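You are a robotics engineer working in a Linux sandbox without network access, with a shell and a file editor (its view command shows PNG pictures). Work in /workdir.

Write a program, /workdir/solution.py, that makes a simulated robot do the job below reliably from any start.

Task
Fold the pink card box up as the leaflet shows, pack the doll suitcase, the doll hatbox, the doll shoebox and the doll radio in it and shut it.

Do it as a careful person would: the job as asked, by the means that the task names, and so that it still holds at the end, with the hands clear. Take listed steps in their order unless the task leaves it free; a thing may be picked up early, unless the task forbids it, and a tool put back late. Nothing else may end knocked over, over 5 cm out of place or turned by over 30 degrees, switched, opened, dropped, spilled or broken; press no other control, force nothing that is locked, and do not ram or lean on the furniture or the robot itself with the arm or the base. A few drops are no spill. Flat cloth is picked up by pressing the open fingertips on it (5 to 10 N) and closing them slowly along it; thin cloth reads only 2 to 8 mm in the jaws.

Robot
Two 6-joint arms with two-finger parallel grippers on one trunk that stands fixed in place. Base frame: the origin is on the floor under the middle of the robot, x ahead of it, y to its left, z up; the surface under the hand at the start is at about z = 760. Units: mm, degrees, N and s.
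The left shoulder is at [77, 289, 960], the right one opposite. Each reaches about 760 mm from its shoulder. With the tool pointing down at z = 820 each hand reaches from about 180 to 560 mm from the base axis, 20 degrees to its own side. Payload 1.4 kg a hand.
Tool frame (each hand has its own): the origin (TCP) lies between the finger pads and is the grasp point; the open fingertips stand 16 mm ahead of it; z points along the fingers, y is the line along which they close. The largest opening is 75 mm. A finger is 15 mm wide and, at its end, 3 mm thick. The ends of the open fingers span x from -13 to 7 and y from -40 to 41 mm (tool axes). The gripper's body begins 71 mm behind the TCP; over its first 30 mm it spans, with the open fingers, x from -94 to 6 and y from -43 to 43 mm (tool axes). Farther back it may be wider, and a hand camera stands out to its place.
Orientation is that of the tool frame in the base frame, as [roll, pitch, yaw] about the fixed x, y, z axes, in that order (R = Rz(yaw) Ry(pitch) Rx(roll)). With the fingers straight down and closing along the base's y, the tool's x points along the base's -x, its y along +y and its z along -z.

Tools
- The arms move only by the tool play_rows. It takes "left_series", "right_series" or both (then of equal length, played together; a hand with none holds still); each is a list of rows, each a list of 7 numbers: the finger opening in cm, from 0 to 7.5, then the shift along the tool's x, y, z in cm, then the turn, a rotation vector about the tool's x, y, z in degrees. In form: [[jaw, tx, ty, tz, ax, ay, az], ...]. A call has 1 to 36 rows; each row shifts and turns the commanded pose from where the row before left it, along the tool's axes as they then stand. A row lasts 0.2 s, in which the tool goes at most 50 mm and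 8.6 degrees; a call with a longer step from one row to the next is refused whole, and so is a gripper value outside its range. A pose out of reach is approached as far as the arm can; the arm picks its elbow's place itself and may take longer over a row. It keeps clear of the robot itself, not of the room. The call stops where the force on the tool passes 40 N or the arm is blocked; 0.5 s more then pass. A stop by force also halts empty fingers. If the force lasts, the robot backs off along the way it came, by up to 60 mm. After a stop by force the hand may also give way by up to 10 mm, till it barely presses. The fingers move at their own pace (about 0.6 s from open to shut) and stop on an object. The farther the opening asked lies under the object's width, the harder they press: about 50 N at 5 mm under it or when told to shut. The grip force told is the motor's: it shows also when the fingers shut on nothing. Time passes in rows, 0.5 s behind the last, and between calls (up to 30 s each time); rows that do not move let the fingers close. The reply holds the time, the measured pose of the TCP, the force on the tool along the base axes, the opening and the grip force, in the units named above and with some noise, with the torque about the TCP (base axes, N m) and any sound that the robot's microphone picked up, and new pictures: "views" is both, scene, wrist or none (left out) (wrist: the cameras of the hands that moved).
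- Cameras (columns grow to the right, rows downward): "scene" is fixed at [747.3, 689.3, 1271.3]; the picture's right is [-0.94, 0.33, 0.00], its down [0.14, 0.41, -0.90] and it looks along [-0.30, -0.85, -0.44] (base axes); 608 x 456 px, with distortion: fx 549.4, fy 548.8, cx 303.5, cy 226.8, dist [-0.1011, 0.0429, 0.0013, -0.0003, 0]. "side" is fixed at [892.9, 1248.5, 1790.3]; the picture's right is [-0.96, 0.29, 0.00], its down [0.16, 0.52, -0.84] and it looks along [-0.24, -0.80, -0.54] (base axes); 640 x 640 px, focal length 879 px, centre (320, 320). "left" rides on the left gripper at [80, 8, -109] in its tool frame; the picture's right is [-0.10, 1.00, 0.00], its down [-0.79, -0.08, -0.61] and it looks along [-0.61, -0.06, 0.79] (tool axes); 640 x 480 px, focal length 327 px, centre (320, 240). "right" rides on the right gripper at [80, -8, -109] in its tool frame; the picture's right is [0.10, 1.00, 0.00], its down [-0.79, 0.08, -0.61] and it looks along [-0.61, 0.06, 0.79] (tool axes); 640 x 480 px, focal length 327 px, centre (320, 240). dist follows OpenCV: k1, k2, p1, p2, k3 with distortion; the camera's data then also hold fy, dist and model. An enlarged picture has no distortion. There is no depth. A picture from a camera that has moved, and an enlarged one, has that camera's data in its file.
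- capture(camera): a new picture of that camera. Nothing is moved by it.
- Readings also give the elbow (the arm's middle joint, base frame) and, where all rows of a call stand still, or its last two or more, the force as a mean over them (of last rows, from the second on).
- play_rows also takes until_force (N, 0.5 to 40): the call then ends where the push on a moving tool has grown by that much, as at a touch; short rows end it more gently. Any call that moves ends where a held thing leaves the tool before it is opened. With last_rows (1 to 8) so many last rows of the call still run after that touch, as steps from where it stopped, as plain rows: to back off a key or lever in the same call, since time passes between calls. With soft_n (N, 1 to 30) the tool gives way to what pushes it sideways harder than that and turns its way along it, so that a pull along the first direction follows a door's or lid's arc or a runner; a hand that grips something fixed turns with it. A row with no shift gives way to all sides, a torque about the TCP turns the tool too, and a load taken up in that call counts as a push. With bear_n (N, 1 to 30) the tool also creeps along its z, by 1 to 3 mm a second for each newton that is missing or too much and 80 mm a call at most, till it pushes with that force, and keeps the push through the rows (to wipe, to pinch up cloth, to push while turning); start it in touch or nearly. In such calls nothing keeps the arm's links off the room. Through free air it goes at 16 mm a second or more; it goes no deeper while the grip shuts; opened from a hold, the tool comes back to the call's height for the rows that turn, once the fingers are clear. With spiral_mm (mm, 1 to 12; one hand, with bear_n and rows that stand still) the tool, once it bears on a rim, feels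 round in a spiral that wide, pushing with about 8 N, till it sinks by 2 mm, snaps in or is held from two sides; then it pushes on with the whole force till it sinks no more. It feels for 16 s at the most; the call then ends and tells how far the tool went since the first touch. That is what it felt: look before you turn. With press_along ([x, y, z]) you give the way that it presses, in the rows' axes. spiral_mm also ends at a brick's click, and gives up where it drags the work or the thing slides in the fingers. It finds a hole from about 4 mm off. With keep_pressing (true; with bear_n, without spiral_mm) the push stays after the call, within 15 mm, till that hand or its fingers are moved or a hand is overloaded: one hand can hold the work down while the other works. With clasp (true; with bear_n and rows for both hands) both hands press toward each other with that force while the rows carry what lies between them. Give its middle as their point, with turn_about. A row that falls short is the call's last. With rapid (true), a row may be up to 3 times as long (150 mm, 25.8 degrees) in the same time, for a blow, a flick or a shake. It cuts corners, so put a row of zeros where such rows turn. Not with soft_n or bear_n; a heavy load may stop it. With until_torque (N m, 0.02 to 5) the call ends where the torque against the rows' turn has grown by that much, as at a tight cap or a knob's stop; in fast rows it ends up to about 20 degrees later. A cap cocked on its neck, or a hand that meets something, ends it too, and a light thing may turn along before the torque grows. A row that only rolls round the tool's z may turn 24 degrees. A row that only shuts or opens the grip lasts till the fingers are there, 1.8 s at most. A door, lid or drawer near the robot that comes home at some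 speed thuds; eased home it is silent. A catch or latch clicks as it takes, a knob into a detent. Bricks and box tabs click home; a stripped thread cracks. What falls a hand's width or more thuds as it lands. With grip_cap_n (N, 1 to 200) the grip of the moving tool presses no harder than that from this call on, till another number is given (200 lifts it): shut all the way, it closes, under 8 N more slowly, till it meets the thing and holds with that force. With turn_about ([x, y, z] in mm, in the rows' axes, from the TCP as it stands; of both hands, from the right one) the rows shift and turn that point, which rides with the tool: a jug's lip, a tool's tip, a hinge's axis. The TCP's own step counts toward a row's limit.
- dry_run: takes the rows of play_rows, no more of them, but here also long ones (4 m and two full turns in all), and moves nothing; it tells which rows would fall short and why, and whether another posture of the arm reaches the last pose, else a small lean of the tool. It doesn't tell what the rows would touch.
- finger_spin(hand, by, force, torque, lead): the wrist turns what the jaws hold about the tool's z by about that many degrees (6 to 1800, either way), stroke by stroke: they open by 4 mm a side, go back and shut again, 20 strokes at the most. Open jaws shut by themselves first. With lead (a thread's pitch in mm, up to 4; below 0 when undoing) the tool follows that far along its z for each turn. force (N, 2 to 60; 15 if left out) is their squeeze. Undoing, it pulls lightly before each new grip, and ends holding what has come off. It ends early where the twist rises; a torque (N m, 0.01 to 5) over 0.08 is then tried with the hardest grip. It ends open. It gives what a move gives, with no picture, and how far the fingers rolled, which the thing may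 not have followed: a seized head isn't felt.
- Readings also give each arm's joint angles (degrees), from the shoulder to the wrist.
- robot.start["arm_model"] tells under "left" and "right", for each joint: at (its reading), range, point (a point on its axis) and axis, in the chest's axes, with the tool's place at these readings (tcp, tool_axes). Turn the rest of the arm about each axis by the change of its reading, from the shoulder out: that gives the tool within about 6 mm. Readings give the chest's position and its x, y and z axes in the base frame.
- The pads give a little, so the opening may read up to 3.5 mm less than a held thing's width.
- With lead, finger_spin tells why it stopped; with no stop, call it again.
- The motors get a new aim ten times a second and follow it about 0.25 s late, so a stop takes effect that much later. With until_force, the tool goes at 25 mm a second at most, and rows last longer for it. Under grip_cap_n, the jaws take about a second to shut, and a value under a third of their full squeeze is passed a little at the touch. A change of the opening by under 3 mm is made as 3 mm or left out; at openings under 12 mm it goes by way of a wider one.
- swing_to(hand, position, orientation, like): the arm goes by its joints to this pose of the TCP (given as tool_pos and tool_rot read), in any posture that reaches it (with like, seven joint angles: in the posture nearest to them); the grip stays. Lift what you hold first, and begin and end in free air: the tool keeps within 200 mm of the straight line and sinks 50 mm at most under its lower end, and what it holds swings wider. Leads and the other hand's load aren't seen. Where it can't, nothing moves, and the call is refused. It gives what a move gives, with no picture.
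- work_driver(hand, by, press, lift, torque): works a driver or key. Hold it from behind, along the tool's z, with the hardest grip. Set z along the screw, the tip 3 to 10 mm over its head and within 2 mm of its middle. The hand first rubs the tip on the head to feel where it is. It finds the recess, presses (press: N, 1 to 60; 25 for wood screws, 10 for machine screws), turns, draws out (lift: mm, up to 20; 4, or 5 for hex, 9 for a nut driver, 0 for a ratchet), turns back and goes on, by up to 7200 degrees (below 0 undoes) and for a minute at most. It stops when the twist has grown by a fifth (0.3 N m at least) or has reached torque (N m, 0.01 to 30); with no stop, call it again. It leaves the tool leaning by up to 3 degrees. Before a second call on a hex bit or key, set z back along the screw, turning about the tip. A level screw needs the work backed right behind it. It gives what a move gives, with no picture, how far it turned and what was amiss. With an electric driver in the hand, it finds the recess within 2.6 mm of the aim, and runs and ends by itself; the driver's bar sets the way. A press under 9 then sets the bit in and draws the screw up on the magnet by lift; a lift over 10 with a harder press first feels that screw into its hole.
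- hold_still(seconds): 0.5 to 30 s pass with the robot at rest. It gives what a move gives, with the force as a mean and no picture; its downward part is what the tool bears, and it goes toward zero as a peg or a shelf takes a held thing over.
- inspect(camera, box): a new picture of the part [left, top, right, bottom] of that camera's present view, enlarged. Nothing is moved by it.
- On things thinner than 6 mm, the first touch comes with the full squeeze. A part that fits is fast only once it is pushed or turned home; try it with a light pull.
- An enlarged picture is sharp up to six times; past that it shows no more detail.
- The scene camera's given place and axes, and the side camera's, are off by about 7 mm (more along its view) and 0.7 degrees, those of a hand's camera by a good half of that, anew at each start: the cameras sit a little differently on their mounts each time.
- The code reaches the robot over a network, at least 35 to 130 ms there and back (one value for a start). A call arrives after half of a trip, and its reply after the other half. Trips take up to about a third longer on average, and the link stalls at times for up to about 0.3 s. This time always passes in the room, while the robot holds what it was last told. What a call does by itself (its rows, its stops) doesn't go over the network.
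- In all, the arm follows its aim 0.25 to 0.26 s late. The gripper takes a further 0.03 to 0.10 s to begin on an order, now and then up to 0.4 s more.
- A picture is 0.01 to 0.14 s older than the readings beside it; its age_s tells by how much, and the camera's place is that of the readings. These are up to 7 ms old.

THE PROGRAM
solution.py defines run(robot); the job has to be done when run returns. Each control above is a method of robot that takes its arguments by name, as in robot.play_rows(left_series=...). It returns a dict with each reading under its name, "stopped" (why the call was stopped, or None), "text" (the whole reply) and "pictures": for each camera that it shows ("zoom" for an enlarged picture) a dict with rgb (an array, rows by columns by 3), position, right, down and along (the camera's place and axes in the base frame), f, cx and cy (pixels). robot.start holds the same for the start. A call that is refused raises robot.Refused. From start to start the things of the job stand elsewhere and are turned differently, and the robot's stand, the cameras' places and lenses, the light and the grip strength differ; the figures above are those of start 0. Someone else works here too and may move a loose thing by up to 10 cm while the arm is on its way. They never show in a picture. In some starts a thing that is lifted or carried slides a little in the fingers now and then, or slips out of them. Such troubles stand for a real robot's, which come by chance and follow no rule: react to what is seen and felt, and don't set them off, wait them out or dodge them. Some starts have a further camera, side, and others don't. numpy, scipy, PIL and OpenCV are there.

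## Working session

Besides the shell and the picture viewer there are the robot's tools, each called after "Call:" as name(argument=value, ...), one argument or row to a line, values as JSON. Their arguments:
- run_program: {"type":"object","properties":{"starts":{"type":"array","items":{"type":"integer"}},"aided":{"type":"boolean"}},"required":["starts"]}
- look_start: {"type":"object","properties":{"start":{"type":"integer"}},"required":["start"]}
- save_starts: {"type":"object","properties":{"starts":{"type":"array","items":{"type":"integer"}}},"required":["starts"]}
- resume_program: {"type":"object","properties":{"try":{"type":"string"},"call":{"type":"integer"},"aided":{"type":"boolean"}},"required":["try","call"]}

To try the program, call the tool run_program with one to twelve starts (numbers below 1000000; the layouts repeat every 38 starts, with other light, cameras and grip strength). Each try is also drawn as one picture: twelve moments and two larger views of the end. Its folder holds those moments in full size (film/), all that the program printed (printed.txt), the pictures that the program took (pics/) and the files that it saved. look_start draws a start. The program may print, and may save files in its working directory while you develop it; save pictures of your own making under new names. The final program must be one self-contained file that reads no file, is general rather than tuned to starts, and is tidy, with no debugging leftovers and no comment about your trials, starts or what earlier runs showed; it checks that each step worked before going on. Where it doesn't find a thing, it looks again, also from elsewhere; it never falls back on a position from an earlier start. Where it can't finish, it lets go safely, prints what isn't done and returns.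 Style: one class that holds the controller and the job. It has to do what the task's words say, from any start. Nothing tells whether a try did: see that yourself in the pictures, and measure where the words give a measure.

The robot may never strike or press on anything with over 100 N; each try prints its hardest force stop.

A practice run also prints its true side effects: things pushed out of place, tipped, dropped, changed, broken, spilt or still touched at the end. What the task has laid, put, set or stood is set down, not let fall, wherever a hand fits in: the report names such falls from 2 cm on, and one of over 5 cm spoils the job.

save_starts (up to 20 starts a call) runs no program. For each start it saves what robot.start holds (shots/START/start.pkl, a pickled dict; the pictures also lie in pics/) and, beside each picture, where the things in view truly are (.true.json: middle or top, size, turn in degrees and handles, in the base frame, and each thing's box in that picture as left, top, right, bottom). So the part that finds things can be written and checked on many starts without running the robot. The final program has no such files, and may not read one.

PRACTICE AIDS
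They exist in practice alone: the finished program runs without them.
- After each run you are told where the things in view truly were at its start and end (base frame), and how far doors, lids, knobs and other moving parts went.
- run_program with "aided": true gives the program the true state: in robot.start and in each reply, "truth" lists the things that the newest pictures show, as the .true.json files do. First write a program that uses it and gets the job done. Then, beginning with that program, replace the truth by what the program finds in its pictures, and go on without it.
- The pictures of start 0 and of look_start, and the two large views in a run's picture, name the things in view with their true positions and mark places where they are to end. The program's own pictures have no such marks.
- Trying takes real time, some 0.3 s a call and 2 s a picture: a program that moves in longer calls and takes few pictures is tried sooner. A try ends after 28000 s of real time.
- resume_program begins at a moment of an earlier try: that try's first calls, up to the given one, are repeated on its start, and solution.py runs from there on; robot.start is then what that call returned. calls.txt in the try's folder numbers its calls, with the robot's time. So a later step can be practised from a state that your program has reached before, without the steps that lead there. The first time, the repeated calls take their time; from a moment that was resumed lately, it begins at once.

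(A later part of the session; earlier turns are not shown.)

```bash
cd /workdir; sed -n 1,420p src/b_core.py
```

```text
# The estimate: the box's x, y and yaw; its creases; for each arm the joint offsets, the camera's mount and the
# foot's place; each fixed camera's error; and the play of the joints in the newest picture.
BOX, CREASES = np.arange(3), np.arange(3, 18)
ARM = {'left': np.arange(18, 35), 'right': np.arange(35, 52)}
FIXED = {'scene': np.arange(52, 58), 'side': np.arange(58, 64)}
PLAY = np.arange(64, 70)
PARK = np.array([-10, -22, 92, 75, 90, 0.])
PLAY_SPREAD = np.array([.12, .06, .06, .1, .1, .1])


ITEMS = {'suitcase': ((60, 48, 18), 180), 'hatbox': ((44, 44, 18), 275), 'shoebox': ((50, 30, 18), 48), 'radio': ((52, 30, 17), 0)}


class Trouble(Exception):
    """A step can't be done."""


class OutOfReach(Trouble):
    """A step can't be done where the box stands."""


class BoxJob:
    def __init__(self, robot):
        self.robot, self.reply = robot, robot.start
        self.random = np.random.default_rng(0)
        self.x = np.zeros(70)
        spread = np.r_[15, 15, 2, [.2] * 15, ([2] * 6 + [4, 4, 9] + [.5] * 3 + [5, 5, 3, .2, .2]) * 2,
                       [7, 7, 12, .7, .7, .7] * 2, PLAY_SPREAD]
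        self.P = np.diag(spread ** 2)
        self.aim = {hand: forward(hand, self.reading(hand)) for hand in SIDE}
        self.goal = {hand: self.reading(hand) for hand in SIDE}
        self.jaw = {hand: 75.0 for hand in SIDE}
        self.drag = {hand: np.array([.25, .55, .5, .38, .38, .35]) for hand in SIDE}
        self.force = {hand: np.zeros(3) for hand in SIDE}
        self.field = self.table = self.hold = None
        self.items, self.white = {}, {}

    # ------------------------------------------------------------ where things are

    def reading(self, hand):
        return np.array(self.reply[hand + '_joint angles'], float)[[0, 1, 3, 4, 5, 6]]

    def opening(self, hand):
        return float(self.reply[hand + '_grip_width'])

    def angle(self, name):
        return self.x[CREASES[NUMBER[name]]]

    def angles(self, **changes):
        angles = self.x[CREASES]
        for name, angle in changes.items():
            angles[NUMBER[name]] = angle
        return angles

    def shape(self, anchor='base', **changes):
        """The panels' frames after these changes of the creases, if one panel stays where it is."""
        (turns, shifts), (old_turns, old_shifts) = panel_frames(self.angles(**changes)), panel_frames(self.angles())
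        k = NUMBER[anchor]
        back = old_turns[k] @ turns[k].T
        return back @ turns, (shifts - shifts[k]) @ back.T + old_shifts[k]

    def supposing(self, pose=None, **creases):
        """A stand-in for planning, in which the box has another pose or shape."""
        job = copy(self)
        job.x, job.hold = self.x.copy(), None
        job.x[CREASES], job.x[BOX] = self.angles(**creases), self.x[BOX] if pose is None else pose
        return job

    def box_frame(self, x=None):
        x = self.x if x is None else x
        return about(Z, x[2]), np.array([x[0], x[1], TABLE])

    def arm_frame(self, hand, x=None):
        """Turn and shift from the frame in which an arm's joints are reckoned to the box frame."""
        x = self.x if x is None else x
        axes, origin = self.box_frame(x)
        error = x[ARM[hand]]
        tilt = turn([*error[15:], 0])
        return axes.T @ tilt, axes.T @ (arm_foot(hand) - tilt @ arm_foot(hand) + error[12:15] - origin)

    def tool(self, hand, q=None, x=None):
        """The tool's true place and axes in the box frame, at these joint readings."""
        x = self.x if x is None else x
        axes, shift = self.arm_frame(hand, x)
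        place, tool = forward(hand, (self.reading(hand) if q is None else q) + x[ARM[hand][:6]])
        return place @ axes.T + shift, axes @ tool

    def joints(self, hand, place, tool):
        """The joint readings that put the tool at poses of the box frame, and the room left in reach."""
        axes, shift = self.arm_frame(hand)
        q, room = inverse(hand, (place - shift) @ axes, axes.T @ tool)
        q = q - self.x[ARM[hand][:6]]
        return q, np.minimum(room, np.minimum(q - LIMITS[:, 0], LIMITS[:, 1] - q).min(-1))

    def mount(self, hand, x):
        axes, place = MOUNT[hand]
        return axes @ turn(x[ARM[hand][9:12]]), place + axes @ x[ARM[hand][6:9]]

    def camera(self, picture, x):
        """A picture's camera in the box frame."""
        name = picture['name']
        if name in SIDE:
            place, tool = self.tool(name, picture['joints'][name] + x[PLAY], x)
            axes, offset = self.mount(name, x)
            return tool @ axes, place + tool @ offset
        (axes, place), (box, origin) = picture['told'], self.box_frame(x)
        return box.T @ axes @ turn(x[FIXED[name][3:]]), box.T @ (place + axes @ x[FIXED[name][:3]] - origin)

    def arm_balls(self, hand, q, opening):
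        """Centres (box frame) and radii of the balls that outline an arm."""
        axes, shift = self.arm_frame(hand)
        place, tool, points, directions = chain(hand, q + self.x[ARM[hand][:6]])
        balls, (links, radii) = hand_balls(round(opening)), link_balls(points, directions, SIDE[hand])
        centres = np.concatenate([place[..., None, :] + balls[:, :3] @ np.swapaxes(tool, -1, -2), links], -2)
        return centres @ axes.T + shift, np.r_[balls[:, 3], radii]

    # ------------------------------------------------------------ seeing

    def shoot(self, name, box=None):
        if box is None:
            return self.develop(name, self.robot.capture(camera=name)['pictures'][name])
        return self.develop(name, self.robot.inspect(camera=name, box=[int(v) for v in box])['pictures']['zoom'])

    def develop(self, name, picture):
        image = cv2.GaussianBlur(picture['rgb'].astype(np.float32), (0, 0), .6)
        if name not in self.white:
            self.white[name] = white_of(image)
        return dict(picture, name=name, image=image / self.white[name], told=told_camera(picture),
                    joints={hand: self.reading(hand) for hand in SIDE},
                    openings={hand: self.opening(hand) for hand in SIDE})

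    def arm_mask(self, picture, x):
        """The pixels that the arms may cover."""
        axes, eye = self.camera(picture, x)
        mask = np.zeros(picture['rgb'].shape[:2], np.uint8)
        for hand in SIDE:
            q, opening = picture['joints'][hand], picture['openings'][hand]
            place, tool = self.tool(hand, q, x)
            own = hand == picture['name']
            for side in (1, -1):
                seen = (finger_points(side, opening) @ tool.T + place - eye) @ axes
                for piece in np.concatenate([seen[:-1], seen[1:]], 1):
                    if piece[:, 2].min() > 10:
                        cv2.fillConvexPoly(mask, cv2.convexHull(np.int32(project(picture, piece))), 1)
            centres, radii = self.arm_balls(hand, q, opening)
            for centre, radius in zip((centres - eye) @ axes, radii):
                if radius > 0 and centre[2] > 2 * radius and not (own and radius > 15):
                    cv2.circle(mask, np.int32(project(picture, centre)).tolist(),
                               int(1.3 * radius * picture['f'] / centre[2]), 1, -1)
        return cv2.dilate(mask, np.ones((9, 9), np.uint8))

    def view(self, picture, matching, distance, shrink=4):
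        """A picture's camera in the base frame, and for each pixel its area at a distance, counted against if it
        doesn't match and left out if an arm may cover it."""
        (axes, eye), (box, origin) = self.camera(picture, self.x), self.box_frame()
        weights = np.float32(np.where(matching, 1, -1) * (self.arm_mask(picture, self.x) == 0))
        weights = cv2.resize(weights, None, fx=1 / shrink, fy=1 / shrink, interpolation=cv2.INTER_AREA)
        return SimpleNamespace(picture=picture, axes=box @ axes, eye=origin + box @ eye, shrink=shrink,
                               weights=weights * (shrink * distance(origin + box @ eye) / picture['f']) ** 2)

    def card_views(self, pictures):
        return [self.view(picture, card_colour(picture['image']), lambda eye: np.linalg.norm(eye - self.box_frame()[1]))
                for picture in pictures]

    def card_cover(self, views, pose, angles):
        return cover(views, in_room(np.array([pose]), card_points(panel_frames(angles)))[0], CARD[:, 0])

    def find_box(self, pictures):
        """Finds the flat blank anywhere on the table."""
        self.x[BOX] = 400, 0, 0
        views, votes = self.card_views(pictures), 0
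        for view in views:
            seen = (GROUND - view.eye) @ view.axes
            votes += np.sign(sample(np.pad(view.weights, 1), project(view.picture, seen) / view.shrink + 1)) * (seen[..., 2] > 0)
        votes = ndimage.gaussian_filter(np.sign(votes), 12)
        spot, angles = GROUND[np.unravel_index(votes.argmax(), votes.shape)], self.angles()
        starts = [np.r_[(spot - 50 * about(Z, yaw)[1] * [-1, 1, 1])[:2], yaw] for yaw in range(0, 360, 30)]
        fits = [climb(lambda pose: self.card_cover(views, pose, angles), start, [24, 24, 12], 1) for start in starts]
        fits = [climb(lambda pose: self.card_cover(views, pose, angles), pose, [6, 6, 3], 2)
                for _, pose in sorted(fits, key=lambda fit: -fit[0])[:5]]
        area, self.x[BOX] = max(fits, key=lambda fit: fit[0])
        return area

    def edge_marks(self, picture, x, reach, mask):
        """Finds the card's cut edges near where the estimate x puts them."""
        axes, eye = self.camera(picture, x)
        frames = panel_frames(x[CREASES])
        k = EDGES[:, 0].astype(int)
        turns, shifts = frames[0][k], frames[1][k]
        normal = turns[:, :, 2]
        facing = (normal * unit(eye - apply(turns, np.c_[EDGES[:, 1:3], 0 * k + 1.5]) - shifts)).sum(1)
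        flat = np.c_[EDGES[:, 1:3], np.where(facing > 0, 3., 0.)]
        points, outward = apply(turns, flat) + shifts, apply(turns[:, :, :2], EDGES[:, 3:5])

        def pixel(p):
            return project(picture, (p - eye) @ axes)

        at = pixel(points)
        along = unit(pixel(points + np.cross(normal, outward)) - at)
        across = np.c_[along[:, 1], -along[:, 0]]
        across *= np.sign((across * (pixel(points + outward) - at)).sum(1))[:, None]
        cut = ((pixel(points - 3 * normal * np.sign(facing)[:, None]) - at) * across).sum(1)
        use = (abs(facing) > .2) & ((points - eye) @ axes[:, 2] > 30) & (at > 3).all(1) & \
              (at < np.array(mask.shape[::-1]) - 4).all(1)
        use &= ~card_between(frames, eye, points - 2 * outward, k) & ~card_between(frames, eye, points, k)
        use &= (cut > 1.5) | (k == 0) | ~card_between(frames, eye, points + 2.5 * outward, k, 9)
        use[use] = mask[at[use, 1].astype(int), at[use, 0].astype(int)] == 0
        if not use.any():
            return None
        k, flat, at, along, across = k[use], flat[use], at[use], along[use], across[use]
        steps = np.arange(-reach - 4, reach + 4.01, .5)
        grid = at[:, None] + steps[:, None] * across[:, None]
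        colour = sum(sample(picture['image'], grid + j * along[:, None]) for j in (-1, 0, 1)) / 3
        pink = colour[..., 0] - colour[..., 1]
        fall, inside = pink[:, 6:-10] - pink[:, 10:-6], pink[:, 2:-14]
        good = (inside > .14 * colour[:, 2:-14, 0]) & (inside > 14) & \
               (np.minimum(pink[:, 11:-5], pink[:, 13:-3]) < .72 * inside) & (sample(mask, grid)[:, 12:-4] == 0)
        score = np.where(good, fall / np.maximum(inside, 1), 0)
        peak = (score >= np.roll(score, 1, 1)) & (score > np.roll(score, -1, 1)) & (score > .16)
        peak[:, [0, -1]] = False
        weight = np.where(peak, np.minimum(score, .4) * np.exp(-.5 * (steps[8:-8] / (.8 * reach)) ** 2), 0)
        found, best = weight.max(1) > 0, np.clip(weight.argmax(1), 1, fall.shape[1] - 2)
        a, b, c = (fall[np.arange(len(k)), best + j] for j in (-1, 0, 1))
        offset = steps[8:-8][best] + .5 * np.clip(.5 * (a - c) / np.minimum(a - 2 * b + c, -1e-6), -1, 1)
        return dict(panel=k[found], flat=flat[found], across=across[found], sought=k,
                    pixel=(at + offset[:, None] * across)[found])

    def edge_misses(self, picture, x, marks):
        """How far the estimate x misses the marks, in pixels, and how that changes with x."""
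        axes, eye = self.camera(picture, x)
        turns, shifts = panel_frames(x[CREASES])
        k = marks['panel']
        points = apply(turns[k], marks['flat']) + shifts[k]

        def miss(p):
            return ((project(picture, (p - eye) @ axes) - marks['pixel']) * marks['across']).sum(1)

        misses = miss(points)
        slope = np.stack([miss(points + .01 * e) - misses for e in (X, Y, Z)], 1) / .01
        by_camera = -np.c_[slope, np.radians(np.cross(points - eye, slope))]
        name = picture['name']
        free = np.r_[BOX, ARM[name], PLAY] if name in SIDE else np.r_[BOX, FIXED[name]]
        J = np.zeros((len(k), len(x)))
        for i in free:
            moved_axes, moved_eye = self.camera(picture, x + .01 * (np.arange(len(x)) == i))
            change = moved_axes @ axes.T
            J[:, i] = by_camera @ np.r_[moved_eye - eye, np.degrees(change[[2, 0, 1], [1, 2, 0]])] / .01
        for j, (_, point, axis, *_) in enumerate(PANELS.values()):
            swing = np.cross(turns[j] @ axis, points - turns[j] @ point - shifts[j])
            J[:, CREASES[j]] = np.radians((slope * swing).sum(1)) * CARRIED[k, j]
        return misses, J

    def fit(self, picture, x, reaches, mask):
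        """Fits the estimate to a picture, beginning at x. Gives a score, the estimate, its information and the marks."""
        known = np.linalg.inv(self.P)
        for reach in reaches:
            marks = self.edge_marks(picture, x, reach, mask)
            if marks is None or len(marks['panel']) < 8:
                return -np.inf, x, known, None
            misses, J = self.edge_misses(picture, x, marks)
            for scale in np.maximum(.6, reach / np.array([3, 5, 7, 9])):
                weight = .25 / (1 + (misses / scale) ** 2) ** 2 / scale ** 2
                information = known + J.T * weight @ J
                step = -np.linalg.solve(information, J.T @ (weight * misses) + known @ (x - self.x))
                x, misses = x + step, misses + J @ step
        marks['misses'] = misses
        return np.exp(-misses ** 2).sum() - (x - self.x) @ known @ (x - self.x), x, information, marks

    def study(self, picture, tries=1):
        """Takes a picture's edges into the estimate."""
        self.forget(PLAY, PLAY_SPREAD)
        self.x[PLAY] = 0
        if picture['name'] in SIDE and picture['openings'][picture['name']] > 30:
            self.study_fingers(picture)
        mask = self.arm_mask(picture, self.x)
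        starts = [self.x] + list(self.random.multivariate_normal(self.x, self.P * .6, tries - 1))
        reaches = (20, 12, 6, 3, 3) if tries > 1 else (10, 6, 3, 3)
        _, x, information, marks = max((self.fit(picture, x, reaches, mask) for x in starts), key=lambda fit: fit[0])
        if marks is not None:
            self.x, self.P = x, np.linalg.inv(information)
        return marks

    def study_fingers(self, picture):
        """The fingertips in a hand's own picture tell where its camera sits."""
        hand = picture['name']

        def pixels(x):
            axes, place = self.mount(hand, x)
            tips = np.array([[7, side * (picture['openings'][hand] / 2 + 1.3), 13.2] for side in (1, -1)])
            return project(picture, (tips - place) @ axes).ravel()

        tips = [fingertip(picture, guess + [0, 4]) for guess in pixels(self.x).reshape(2, 2)]
        if all(tip is not None for tip in tips):
            self.measure(lambda x: pixels(x) - np.ravel(tips), ARM[hand][6:12], 1.0)

    def measure(self, miss, free, spread):
        """Takes a measurement into the estimate, unless it is too unlikely."""
        misses = np.atleast_1d(miss(self.x))
        J = np.zeros((len(misses), len(self.x)))
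        for i in free:
            J[:, i] = (miss(self.x + .01 * (np.arange(len(self.x)) == i)) - misses) / .01
        expected = J @ self.P @ J.T + spread ** 2 * np.eye(len(misses))
        if misses @ np.linalg.solve(expected, misses) > 12 + 2 * len(misses):
            return False
        gain = self.P @ J.T @ np.linalg.inv(expected)
        self.x, self.P = self.x - gain @ misses, self.P - gain @ expected @ gain.T
        return True

    def forget(self, which, spread):
        self.P[which], self.P[:, which] = 0, 0
        self.P[which, which] = np.square(spread)

    def doubt(self, which, spread):
        self.P[which, which] += np.square(spread)

    # ------------------------------------------------------------ keeping clear

    def card_gaps(self, centres, radii, frames, skip):
        """The least distance of balls from the table and from each panel."""
        gaps = {'table': (centres[..., 2] - radii).min(-1)}
        columns, radii = np.moveaxis(centres, -1, 0).astype(np.float32, 'C'), np.float32(radii)
        for k, name in enumerate(NAMES):
            if name not in skip:
                corners = PANELS[name][3] @ frames[0][k][:, :2].T + frames[1][k]
                middle, half = np.float32([(corners.max(0) + corners.min(0)) / 2, np.ptp(corners, axis=0) / 2 + 3])
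                beyond = reduce(np.maximum, [abs(columns[i] - middle[i]) - half[i] for i in range(3)]) - radii
                near = beyond < 20
                beyond[near] = panel_gap(frames, name, centres[near]) - np.broadcast_to(radii, near.shape)[near]
                gaps[name] = beyond.min(-1)
        return gaps

    def gaps(self, hand, q, opening, frames=None, skip=(), other=None):
        """The arm's least distance from the table, the card, the things around and the other arm."""
        centres, radii = self.arm_balls(hand, q, opening)
        fingers, radii = radii == 0, radii + LOOSE
        gaps = self.card_gaps(centres, radii, frames or panel_frames(self.angles()), skip)
        axes, origin = self.box_frame()
        world = centres @ axes.T + origin
        around = self.field[cells(world)] - radii
        gaps['room'] = around[..., ~fingers if 'low things' in skip else slice(None)].min(-1)
        for name, pose in self.items.items():
            if name not in skip:
                size = np.array(ITEMS[name][0])
                beyond = abs((world - [*pose[:2], TABLE + 4 + size[2] / 2]) @ about(Z, pose[2])) - size / 2
                gaps[name] = (reduce(np.maximum, np.moveaxis(beyond, -1, 0)) - radii).min(-1)
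        if 'arm' not in skip:
            other = (self.reading(OTHER[hand]), self.jaw[OTHER[hand]]) if other is None else other
            gaps['arm'] = self.apart(hand, q, opening, *other)
        return gaps

    def apart(self, hand, q, opening, other_q, other_opening):
        """The least distance between the arms."""
        (mine, radii), (theirs, _) = self.arm_balls(hand, q, opening), self.arm_balls(OTHER[hand], other_q, other_opening)
        big = (radii > 0) | (np.arange(len(radii)) % 9 == 0)
        mine, theirs, radii = np.float32(mine[..., big, :]), np.float32(theirs[..., big, :]), np.float32(radii + LOOSE)[big]
        squares = (mine ** 2).sum(-1)[..., None] + (theirs ** 2).sum(-1)[..., None, :] - 2 * mine @ np.swapaxes(theirs, -1, -2)
        return (np.sqrt(np.maximum(squares, 0)) - radii[:, None] - radii).min((-1, -2))

    def clearance(self, hand, q, opening, **options):
        return np.min(list(self.gaps(hand, q, opening, **options).values()), 0)

    def way_between(self, hand, start, end, opening, margin, other, tries):
        """Joint readings of a free way from start to end, through as few stops as can be found."""
        def free(a, b):
            q = np.linspace(a, b, int(abs(b - a).max() / 2.5) + 2)
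            ease = np.minimum(abs(q - start).max(1) / 2 + ends[0], abs(q - end).max(1) / 2 + ends[1])
            return (self.clearance(hand, q, opening, other=other) >= np.minimum(margin, ease)).all()

        ends = self.clearance(hand, np.array([start, end]), opening, other=other) - 1
        if self.apart(hand, end, opening, *other) < 3:
            return None
        if free(start, end):
            return [end]
        trees = [[[start]], [[end]]]
        for count in range(tries):
            tree, facing = trees[count % 2], trees[1 - count % 2]
            branch = tree[self.random.integers(len(tree))]
            stop = branch[-1] + self.random.random() * .5 * (facing[0][0] - branch[-1]) + \
                self.random.random() * (self.random.normal(size=6) * [10, 8, 12, 20, 20, 30] - [0, 15, 0, 0, 0, 0])
            stop = np.clip(stop, LIMITS[:, 0] + 6, LIMITS[:, 1] - 6)
            if inverse(hand, *forward(hand, stop))[1] < 3 or abs(inverse(hand, *forward(hand, stop))[0] - stop).max() > .1 \
                    or not free(branch[-1], stop):
                continue
            tree.append(branch + [stop])
            for rest in sorted(facing, key=lambda b: len(b) * 30 + abs(b[-1] - stop).max())[:3]:
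                if free(stop, rest[-1]):
                    way = tree[-1] + rest[::-1]
                    return (way[::-1] if count % 2 else way)[1:]
        return None

    # ------------------------------------------------------------ moving

    def note(self, reply):
        self.reply = reply

    def rows(self, hand, goals, jaws, extra=None):
        """Rows that lead the joints through these readings, with an allowance for their friction."""
        rows, last = [], self.goal[hand]
        for i, (goal, jaw) in enumerate(zip(goals, jaws)):
            order = goal + self.drag[hand] * np.clip((goal - last) / .06, -1, 1) + (0 if extra is None else extra[i])
            (place, axes), (old_place, old_axes) = forward(hand, order), self.aim[hand]
            swing = turn_of(old_axes.T @ axes)
            count = int(max(np.linalg.norm(place - old_place) / 48, np.linalg.norm(swing) / 8.4)) + 1
            for j in range(count):
                shift = (old_axes @ turn(swing * j / count)).T @ (place - old_place) / count
                rows.append([float(v) for v in (np.clip(jaw, 0, 75) / 10, *shift / 10, *swing / count)])
            self.aim[hand], last = (place, axes), goal
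        self.goal[hand], self.jaw[hand] = last, float(jaws[-1])
        return rows

    def play(self, hand, goals, jaw=None, extra=None, **options):
        goals = np.reshape(goals, (-1, 6))
        rows = self.rows(hand, goals, np.broadcast_to(self.jaw[hand] if jaw is None else jaw, len(goals)), extra)
        return all(self.send(hand, rows[i:i + 36], **options) for i in range(0, len(rows), 36))

    def send(self, hand, rows, **options):
        """Plays rows and tells whether they ran to their end. If not, the hand's goal is where it has got to."""
        self.note(self.robot.play_rows(**{hand + '_series': rows}, **options))
```

```bash
cd /workdir; sed -n 420,540p src/b_core.py; cat src/d_dev.py; cat src/e18.py
```

```text
        self.note(self.robot.play_rows(**{hand + '_series': rows}, **options))
        if self.reply['stopped'] or 'out of reach' in self.reply['text']:
            self.aim[hand], self.goal[hand] = forward(hand, self.reading(hand)), self.reading(hand)
            self.force[hand] = np.zeros(3)
            return False
        return True

    def clamp(self, hand, jaw, force=200):
        """Moves the fingers alone, and gives the opening that they come to."""
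        for _ in range(3):
            if self.send(hand, [[float(jaw) / 10, 0, 0, 0, 0, 0, 0]] * 2, grip_cap_n=force):
                break
        self.jaw[hand] = float(jaw)
        return self.opening(hand)

    def travel(self, hand, way, jaw):
        """Takes a hand through free air, by way of these joint readings."""
        stops = [self.reading(hand), *way]
        goals = []
        for a, b in zip(stops[:-1], stops[1:]):
            places, axes = forward(hand, np.linspace(a, b, 9))
            length = np.linalg.norm(np.diff(places, axis=0), axis=1).max() * 8
            swing = np.linalg.norm(turn_of(np.swapaxes(axes[:-1], 1, 2) @ axes[1:]), axis=1).max() * 8
            count = int(max(length / 34, swing / 6)) + 2
            share = np.linspace(0, 1, count + 1)[1:, None]
            goals += list(a + (b - a) * (share - .1 * sin(360 * share)))
        return self.play(hand, goals, jaw)

    def line(self, hand, place, axes=None, step=8):
        """Joint readings along a straight line from the hand's goal to a pose of the box frame."""
        start, start_axes = self.tool(hand, self.goal[hand])
        swing = np.zeros(3) if axes is None else turn_of(axes @ start_axes.T)
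        share = np.linspace(0, 1, int(max(np.linalg.norm(place - start), 2 * np.linalg.norm(swing)) / step) + 2)[1:, None]
        return self.joints(hand, start + share * (place - start), turn(share * swing) @ start_axes)[0]

    def push(self, hand, q, force, tip=(0, 0, 15)):
        """What to add to joint readings so that a point of the tool pushes with a force (box frame)."""
        place, axes = forward(hand, q)
        lever = jacobian(hand, q, (place + axes @ np.array(tip, float))[..., None, :])
        return np.degrees(apply(lever, np.asarray(force, float) @ self.arm_frame(hand)[0]) / STIFFNESS)

    def follow(self, hand, places, axes=None, jaws=None, forces=0., tip=(0, 0, 15), step=4, **options):
        """Leads the tool through poses of the box frame, while a point of it pushes with these forces."""
        places = np.reshape(places, (-1, 3))
        last = (*self.tool(hand, self.goal[hand]), self.jaw[hand], self.force[hand])
        keys = zip(places, np.broadcast_to(last[1] if axes is None else axes, (len(places), 3, 3)),
                   np.broadcast_to(last[2] if jaws is None else jaws, len(places)), np.broadcast_to(forces, places.shape))
        path = []
        for key in keys:
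            swing = turn_of(key[1] @ last[1].T)
            length = max(np.linalg.norm(key[0] - last[0]), 1.5 * np.linalg.norm(swing), abs(key[2] - last[2]) / 2)
            for u in np.linspace(0, 1, int(max(length / step, np.linalg.norm(key[3] - last[3]) / 4)) + 2)[1:]:
                path.append([turn(u * swing) @ last[1] if i == 1 else last[i] + u * (key[i] - last[i]) for i in range(4)])
            last = key
        places, axes, jaws, forces = map(np.array, zip(*path))
        goals, self.force[hand] = self.joints(hand, places, axes)[0], forces[-1]
        return self.play(hand, goals, jaws, self.push(hand, goals, forces, tip), **options)

    def leans(self, most=60, count=6000):
        """Random tool axes that lean from straight down by no more than so much."""
        lean, bearing = most * np.sqrt(self.random.random(count)), self.random.uniform(0, 360, count)
        return turn(np.c_[cos(bearing), sin(bearing), 0 * lean] * lean[:, None]) @ \
            about(Z, self.random.uniform(0, 360, count)) @ DOWN

    # ------------------------------------------------------------ looking around

    def lookouts(self, hand, low, high, steep, count=60000):
        """Random joint readings with the fingers between two corners (box frame) and the camera looking down at
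        least so steeply; and the camera's axes and place at each."""
        axes = self.leans(70, count)
        places = self.random.uniform(low, high, (count, 3))
        q, room = self.joints(hand, places, axes)
        eyes, axes = places + axes @ MOUNT[hand][1], axes @ MOUNT[hand][0]
        good = (room > 7) & (axes[:, 2, 2] < -sin(steep)) & (q[:, 1] > -40)
        return q[good], axes[good], eyes[good]

    @staticmethod
    def in_sight(axes, eyes, points):
        """For each of a hand camera's poses, which points lie in the part of its picture that the hand leaves free."""
        x, y, z = np.moveaxis((points - eyes[:, None]) @ axes, -1, 0)
        return (abs(x) < .9 * z) & (y > -.68 * z) & (y < .12 * z)

    def survey(self, count=7):
        """Takes pictures of the table from high above it, with each hand."""
        feet = np.min([np.linalg.norm(GROUND - arm_foot(hand), axis=-1) for hand in SIDE], 0)
        self.field, pictures = distance_field(np.where(feet > 310, 300, 0)), []
        ground = np.array([(x, y, z) for x in range(-450, 451, 50) for y in range(-300, 451, 50) for z in (0, 150)], float)
        worth = np.exp(-(ground[:, :2] ** 2).sum(1) / 450 ** 2) * (in_room(self.x[None, BOX], ground)[0, :, 0] > 150)
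        for hand in SIDE:
            place, axes = self.tool(hand)
            self.follow(hand, place * [1, 1, 0] + 345 * Z, step=30)
        for hand in ('right', 'left'):
            self.bring({OTHER[hand]: (PARK, 75)})
            q, axes, eyes = (part[:800] for part in self.lookouts(hand, (-450, -450, 335), (450, 450, 390), 45))
            sight = self.in_sight(axes, eyes, ground) * (self.clearance(hand, q, 75) > 12)[:, None]
            fresh = np.minimum(.2 + 2 * self.in_sight(axes, eyes, card_points(self.shape())).mean(1), 1)
            for _ in range(count):
                best = (sight @ worth * fresh * np.exp(-np.linalg.norm(q - self.reading(hand), axis=1) / 250)).argmax()
                worth *= 1 - .25 * sight[best]
                fresh *= 1 - np.exp(-((eyes - eyes[best]) ** 2).sum(1) / 90 ** 2)
                self.bring({hand: (q[best], 75)})
                pictures.append(self.shoot(hand))
        return pictures

    def calibrate(self, hand, count=4):
        """Looks at the blank from several sides and from near by, so that the estimate learns the arm's errors."""
        q, axes, eyes = self.lookouts(hand, (-170, -140, 70), (170, 140, 150), 35)
        q = q[self.in_sight(axes, eyes, card_points(self.shape())[::5]).mean(1) > .45][:200]
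        q = q[self.clearance(hand, q, 75) > 35]
        apart = np.full(len(q), 1e3) - np.linalg.norm(q - self.reading(hand), axis=1)
        for _ in range(min(count, len(q))):
            best = apart.argmax()
            apart = np.minimum(apart, np.linalg.norm((q - q[best]) * [2, 1.5, 1, 1, 1.5, .6], axis=1))
            self.bring({hand: (q[best], 75)}, margin=25)
            self.study(self.shoot(hand), tries=3)


import pickle, time, os
np.set_printoptions(precision=1, suppress=True, linewidth=220)
TRUE = {'front': 'front wall', 'top': 'wall top', 'inner': 'inner wall', 'back': 'back wall', 'lid': 'lid', 'flap': 'lid flap',
        'sideR': 'right side', 'sideL': 'left side', 'earR': 'right front ear', 'earL': 'left front ear',
        'rearR': 'right back ear', 'rearL': 'left back ear', 'wingR': 'right lid wing', 'wingL': 'left lid wing'}


T0 = time.time()


class Dev(BoxJob):
    def moved(self):
        t = self.tb(); old = getattr(self, 'tb1', t * 0); self.tb1 = t
        return f'box {t}' if abs(t - old).max() > 1.5 else ''

    def __init__(self, robot):
        self.log, self.tr, self.calls = [], {}, 0
        super().__init__(robot)
        self.take_truth(robot.start)

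    def shoot(self, name, box=None):
        self.calls += 1
        return super().shoot(name, box)

    def take_truth(self, reply):
        self.fresh = {t['name'].replace('pink card box', '').strip(): t for t in reply.get('truth', [])}
        self.tr.update(self.fresh)

    def note(self, reply):
        self.reply = reply
        self.calls += 1
        self.take_truth(reply)
        self.log.append(dict(r={k: v for k, v in reply.items() if k != 'pictures'}, aim=dict(self.aim), goal=dict(self.goal), x=self.x.copy(), call=self.calls))
        ex = [l for l in reply['text'].split('\n') if l and not l.startswith(('t:', 'left_', 'right_', 'chest')) and 'joints allow' not in l]
        if ex: print('   !!', self.calls, ex)

    def ta(self, *names):
        return ' '.join(f"{n}={self.tr[TRUE[n]]['now']:.0f}{'' if TRUE[n] in self.fresh else '?'}" for n in (names or TRUE) if TRUE[n] in self.tr and (names or self.changed(n)))

    def changed(self, n):
        d = self.__dict__.setdefault('shown', {}); a = self.tr[TRUE[n]]['now']
        if abs(a - d.get(n, 0)) < .9: return False
        d[n] = a; return True

    def tb(self):
        t = self.tr['']; return np.array([*t['centre'][:2], t['yaw']])

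    def use_truth(self, box=False):
        for n, m in TRUE.items():
            if m in self.tr: self.x[CREASES[NUMBER[n]]] = self.tr[m]['now']
        if box: self.x[BOX] = self.tb()

    def dev_blocks(self):
        axes, origin = self.box_frame(np.array([397, -119, -125.3]))
        u, v = np.array([.983, -.184, 0]), np.array([.102, .544, .833]); w = np.cross(v, u)
        leaflet = axes @ np.c_[u, v, -w], origin + axes @ (np.array([13, 295, 0]) + 155 * v + 40 * w), np.array([220, 160, 40.])
        def block(lo, hi):
            lo, hi = np.array(lo, float), np.array(hi, float); return axes, origin + axes @ (lo + hi) / 2, (hi - lo) / 2
        L = (GROUND - origin) @ axes; H = np.zeros(L.shape[:2])
        def put(lo, hi, h): H[(L[..., 0] > lo[0]) & (L[..., 0] < hi[0]) & (L[..., 1] > lo[1]) & (L[..., 1] < hi[1])] = h
        put((-500, -300), (-175, 300), 11); put((235, 85), (400, 195), 210)
        d = (L - [13, 295, 0]) @ np.array([.184, .983, 0]); e = (L - [13, 295, 0]) @ u
        m = (d > 0) & (d < 250) & (abs(e) < 220); H[m] = np.minimum(20 + 1.5 * d[m], 280)
        self.field = distance_field(H); self.table = inside(L[..., 1] > -235); self.items = {}

    def status(self, hand, tag='', tip=(0, 0, 15), names=()):
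        p, R = self.tool(hand); g, G = self.tool(hand, self.goal[hand])
        F = self.box_frame()[0].T @ np.array(self.reply[hand + '_contact_force'])
        print(f'{self.calls:3d} {tag} tip', p + R @ tip, 'err', p + R @ tip - g - G @ tip, 'F', F, 'w', self.opening(hand), self.ta(*names), self.moved(), f"t={self.reply['t']:.0f}/{time.time() - T0:.0f}")

    def zoom(self, name, point, size):
        pic = self.develop(name, self.robot.start['pictures'][name]) if not hasattr(self, 'first') else self.first[name]
        axes, eye = self.camera(pic, self.x); c = (np.array(point, float) - eye) @ axes; u = project(pic, c); r = size / 2 * pic['f'] / c[2]
        H, W = pic['rgb'].shape[:2]; u = np.clip(u, [r, .75 * r], [W - r, H - .75 * r])
        return self.shoot(name, [u[0] - r, u[1] - .75 * r, u[0] + r, u[1] + .75 * r])

    def tipzoom(self, hand, tip, r=60):
        axes, place = self.mount(hand, self.x); u = project(self.first[hand], (np.array(tip, float) - place) @ axes)
        return self.shoot(hand, [u[0] - r, u[1] - .75 * r, u[0] + r, u[1] + .75 * r])

    def begin(self):
        self.x[BOX] = self.tb(); self.forget(BOX, [.4, .4, .3]); self.dev_blocks()
        self.first = {n: self.develop(n, p) for n, p in self.reply['pictures'].items()}
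        for n in ('scene', 'side'):
            if n in self.first: self.study(self.first[n], 5)

    def study(self, picture, tries=1):
        t = time.time(); m = super().study(picture, tries)
        if m is not None: print('   study', picture['name'], len(m['sought']), (abs(m['misses']) < .7).sum(), 'play', self.x[PLAY] / PLAY_SPREAD, f'{time.time() - t:.2f}s')
        else: print('   study failed')
        return m

    def save(self, name='state.pkl'):
        keep = {k: getattr(self, k) for k in ('x', 'P', 'aim', 'goal', 'jaw', 'drag', 'items', 'calls', 'tr', 'force', 'hold', 'tb0') if hasattr(self, k)}
        keep['first'] = {n: {k: (v if k not in ('rgb', 'image') else np.zeros(v.shape[:2] + (0,))) for k, v in p.items()} for n, p in self.first.items()}
        pickle.dump(keep, open(name, 'wb')); pickle.dump(self.log, open('log.pkl', 'wb'))
        print('saved', name, 'at call', self.calls)

    def load(self, path):
        self.__dict__.update(pickle.load(open(path, 'rb'))); self.take_truth(self.reply)

    def look(self, *names):
        self.use_truth(); t = self.tb()
        if hasattr(self, 'tb0'): self.x[BOX] += np.where(abs(t - self.tb0) > 1.5, t - self.tb0, 0); self.tb0 = np.where(abs(t - self.tb0) > 1.5, t, self.tb0)
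        else: self.tb0 = t
        pass

    def see(self):
        self.take_truth(self.robot.capture(camera='side')); self.calls += 1; self.look(); print('   now', self.ta())

    def follow(self, hand, places, axes=None, jaws=None, forces=0., tip=(0, 0, 15), step=4, **options):
        import inspect
        places = np.reshape(places, (-1, 3))
        if getattr(self, 'split', False) and len(places) > 1 and inspect.stack()[1].function in self.split:
            n = len(places)
            for i in range(n):
                r = BoxJob.follow(self, hand, places[i], None if axes is None else np.broadcast_to(axes, (n, 3, 3))[i], None if jaws is None else np.broadcast_to(jaws, n)[i], np.broadcast_to(forces, (n, 3))[i], tip, step, **options)
                self.status(hand, f'  key {i}', tip)
            return r
        r = super().follow(hand, places, axes, jaws, forces, tip, step, **options)
        who = inspect.stack()[1].function
        if who not in ('pin', 'unpin'): self.status(hand, hand[0] + ' ' + who, tip)
        if not r: self.save('fail.pkl'); raise Trouble('stopped')
        return r

    def arrange(self, move, *a, **k):
        t = time.time(); r = super().arrange(move, *a, **k); h, m = r
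        print('   arranged', h, 'q', self.joints(h, m.places[1], m.axes[1])[0], f'lean {acos(-m.axes[1][2, 2]):.0f}', 'at', m.places[1], 'hold', self.hold and (self.hold.places[1], round(acos(-self.hold.axes[1][2, 2]))), f'{time.time() - t:.0f}s')
        return r

    def slid(self):
        if hasattr(self.robot, 'capture'):
            self.take_truth(self.robot.capture(camera='side')); self.calls += 1
            print('   slid: est', self.x[BOX], 'true', self.tb()); self.tb0 = self.tb(); self.x[BOX] = self.tb() + [-.6, 2.5, 0]

    def slide(self, poses):
        print('   slide from', self.x[BOX], 'to', poses[-1], 'in', len(poses)); super().slide(poses)


def slim(p):
    return {k: (cv2.imencode('.png', v)[1] if k == 'rgb' else v) for k, v in p.items() if k != 'image'}


def run(robot):
    c = Dev(robot); c.status = lambda *a, **k: None
    first = [c.develop(n, p) for n, p in c.reply['pictures'].items()]
    c.find_box(first); x0 = c.x.copy()
    pics = c.survey()
    c.bring({'left': (PARK, 75)})
    pics += [c.shoot(n) for n in ('scene', 'side') if n in robot.start['pictures']]
    pickle.dump(dict(x=x0, first=[slim(p) for p in first], pics=[slim(p) for p in pics], tr=c.tr, white=c.white), open('survey.pkl', 'wb'))
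    print(c.reply['t'], time.time() - T0, time.process_time())
```

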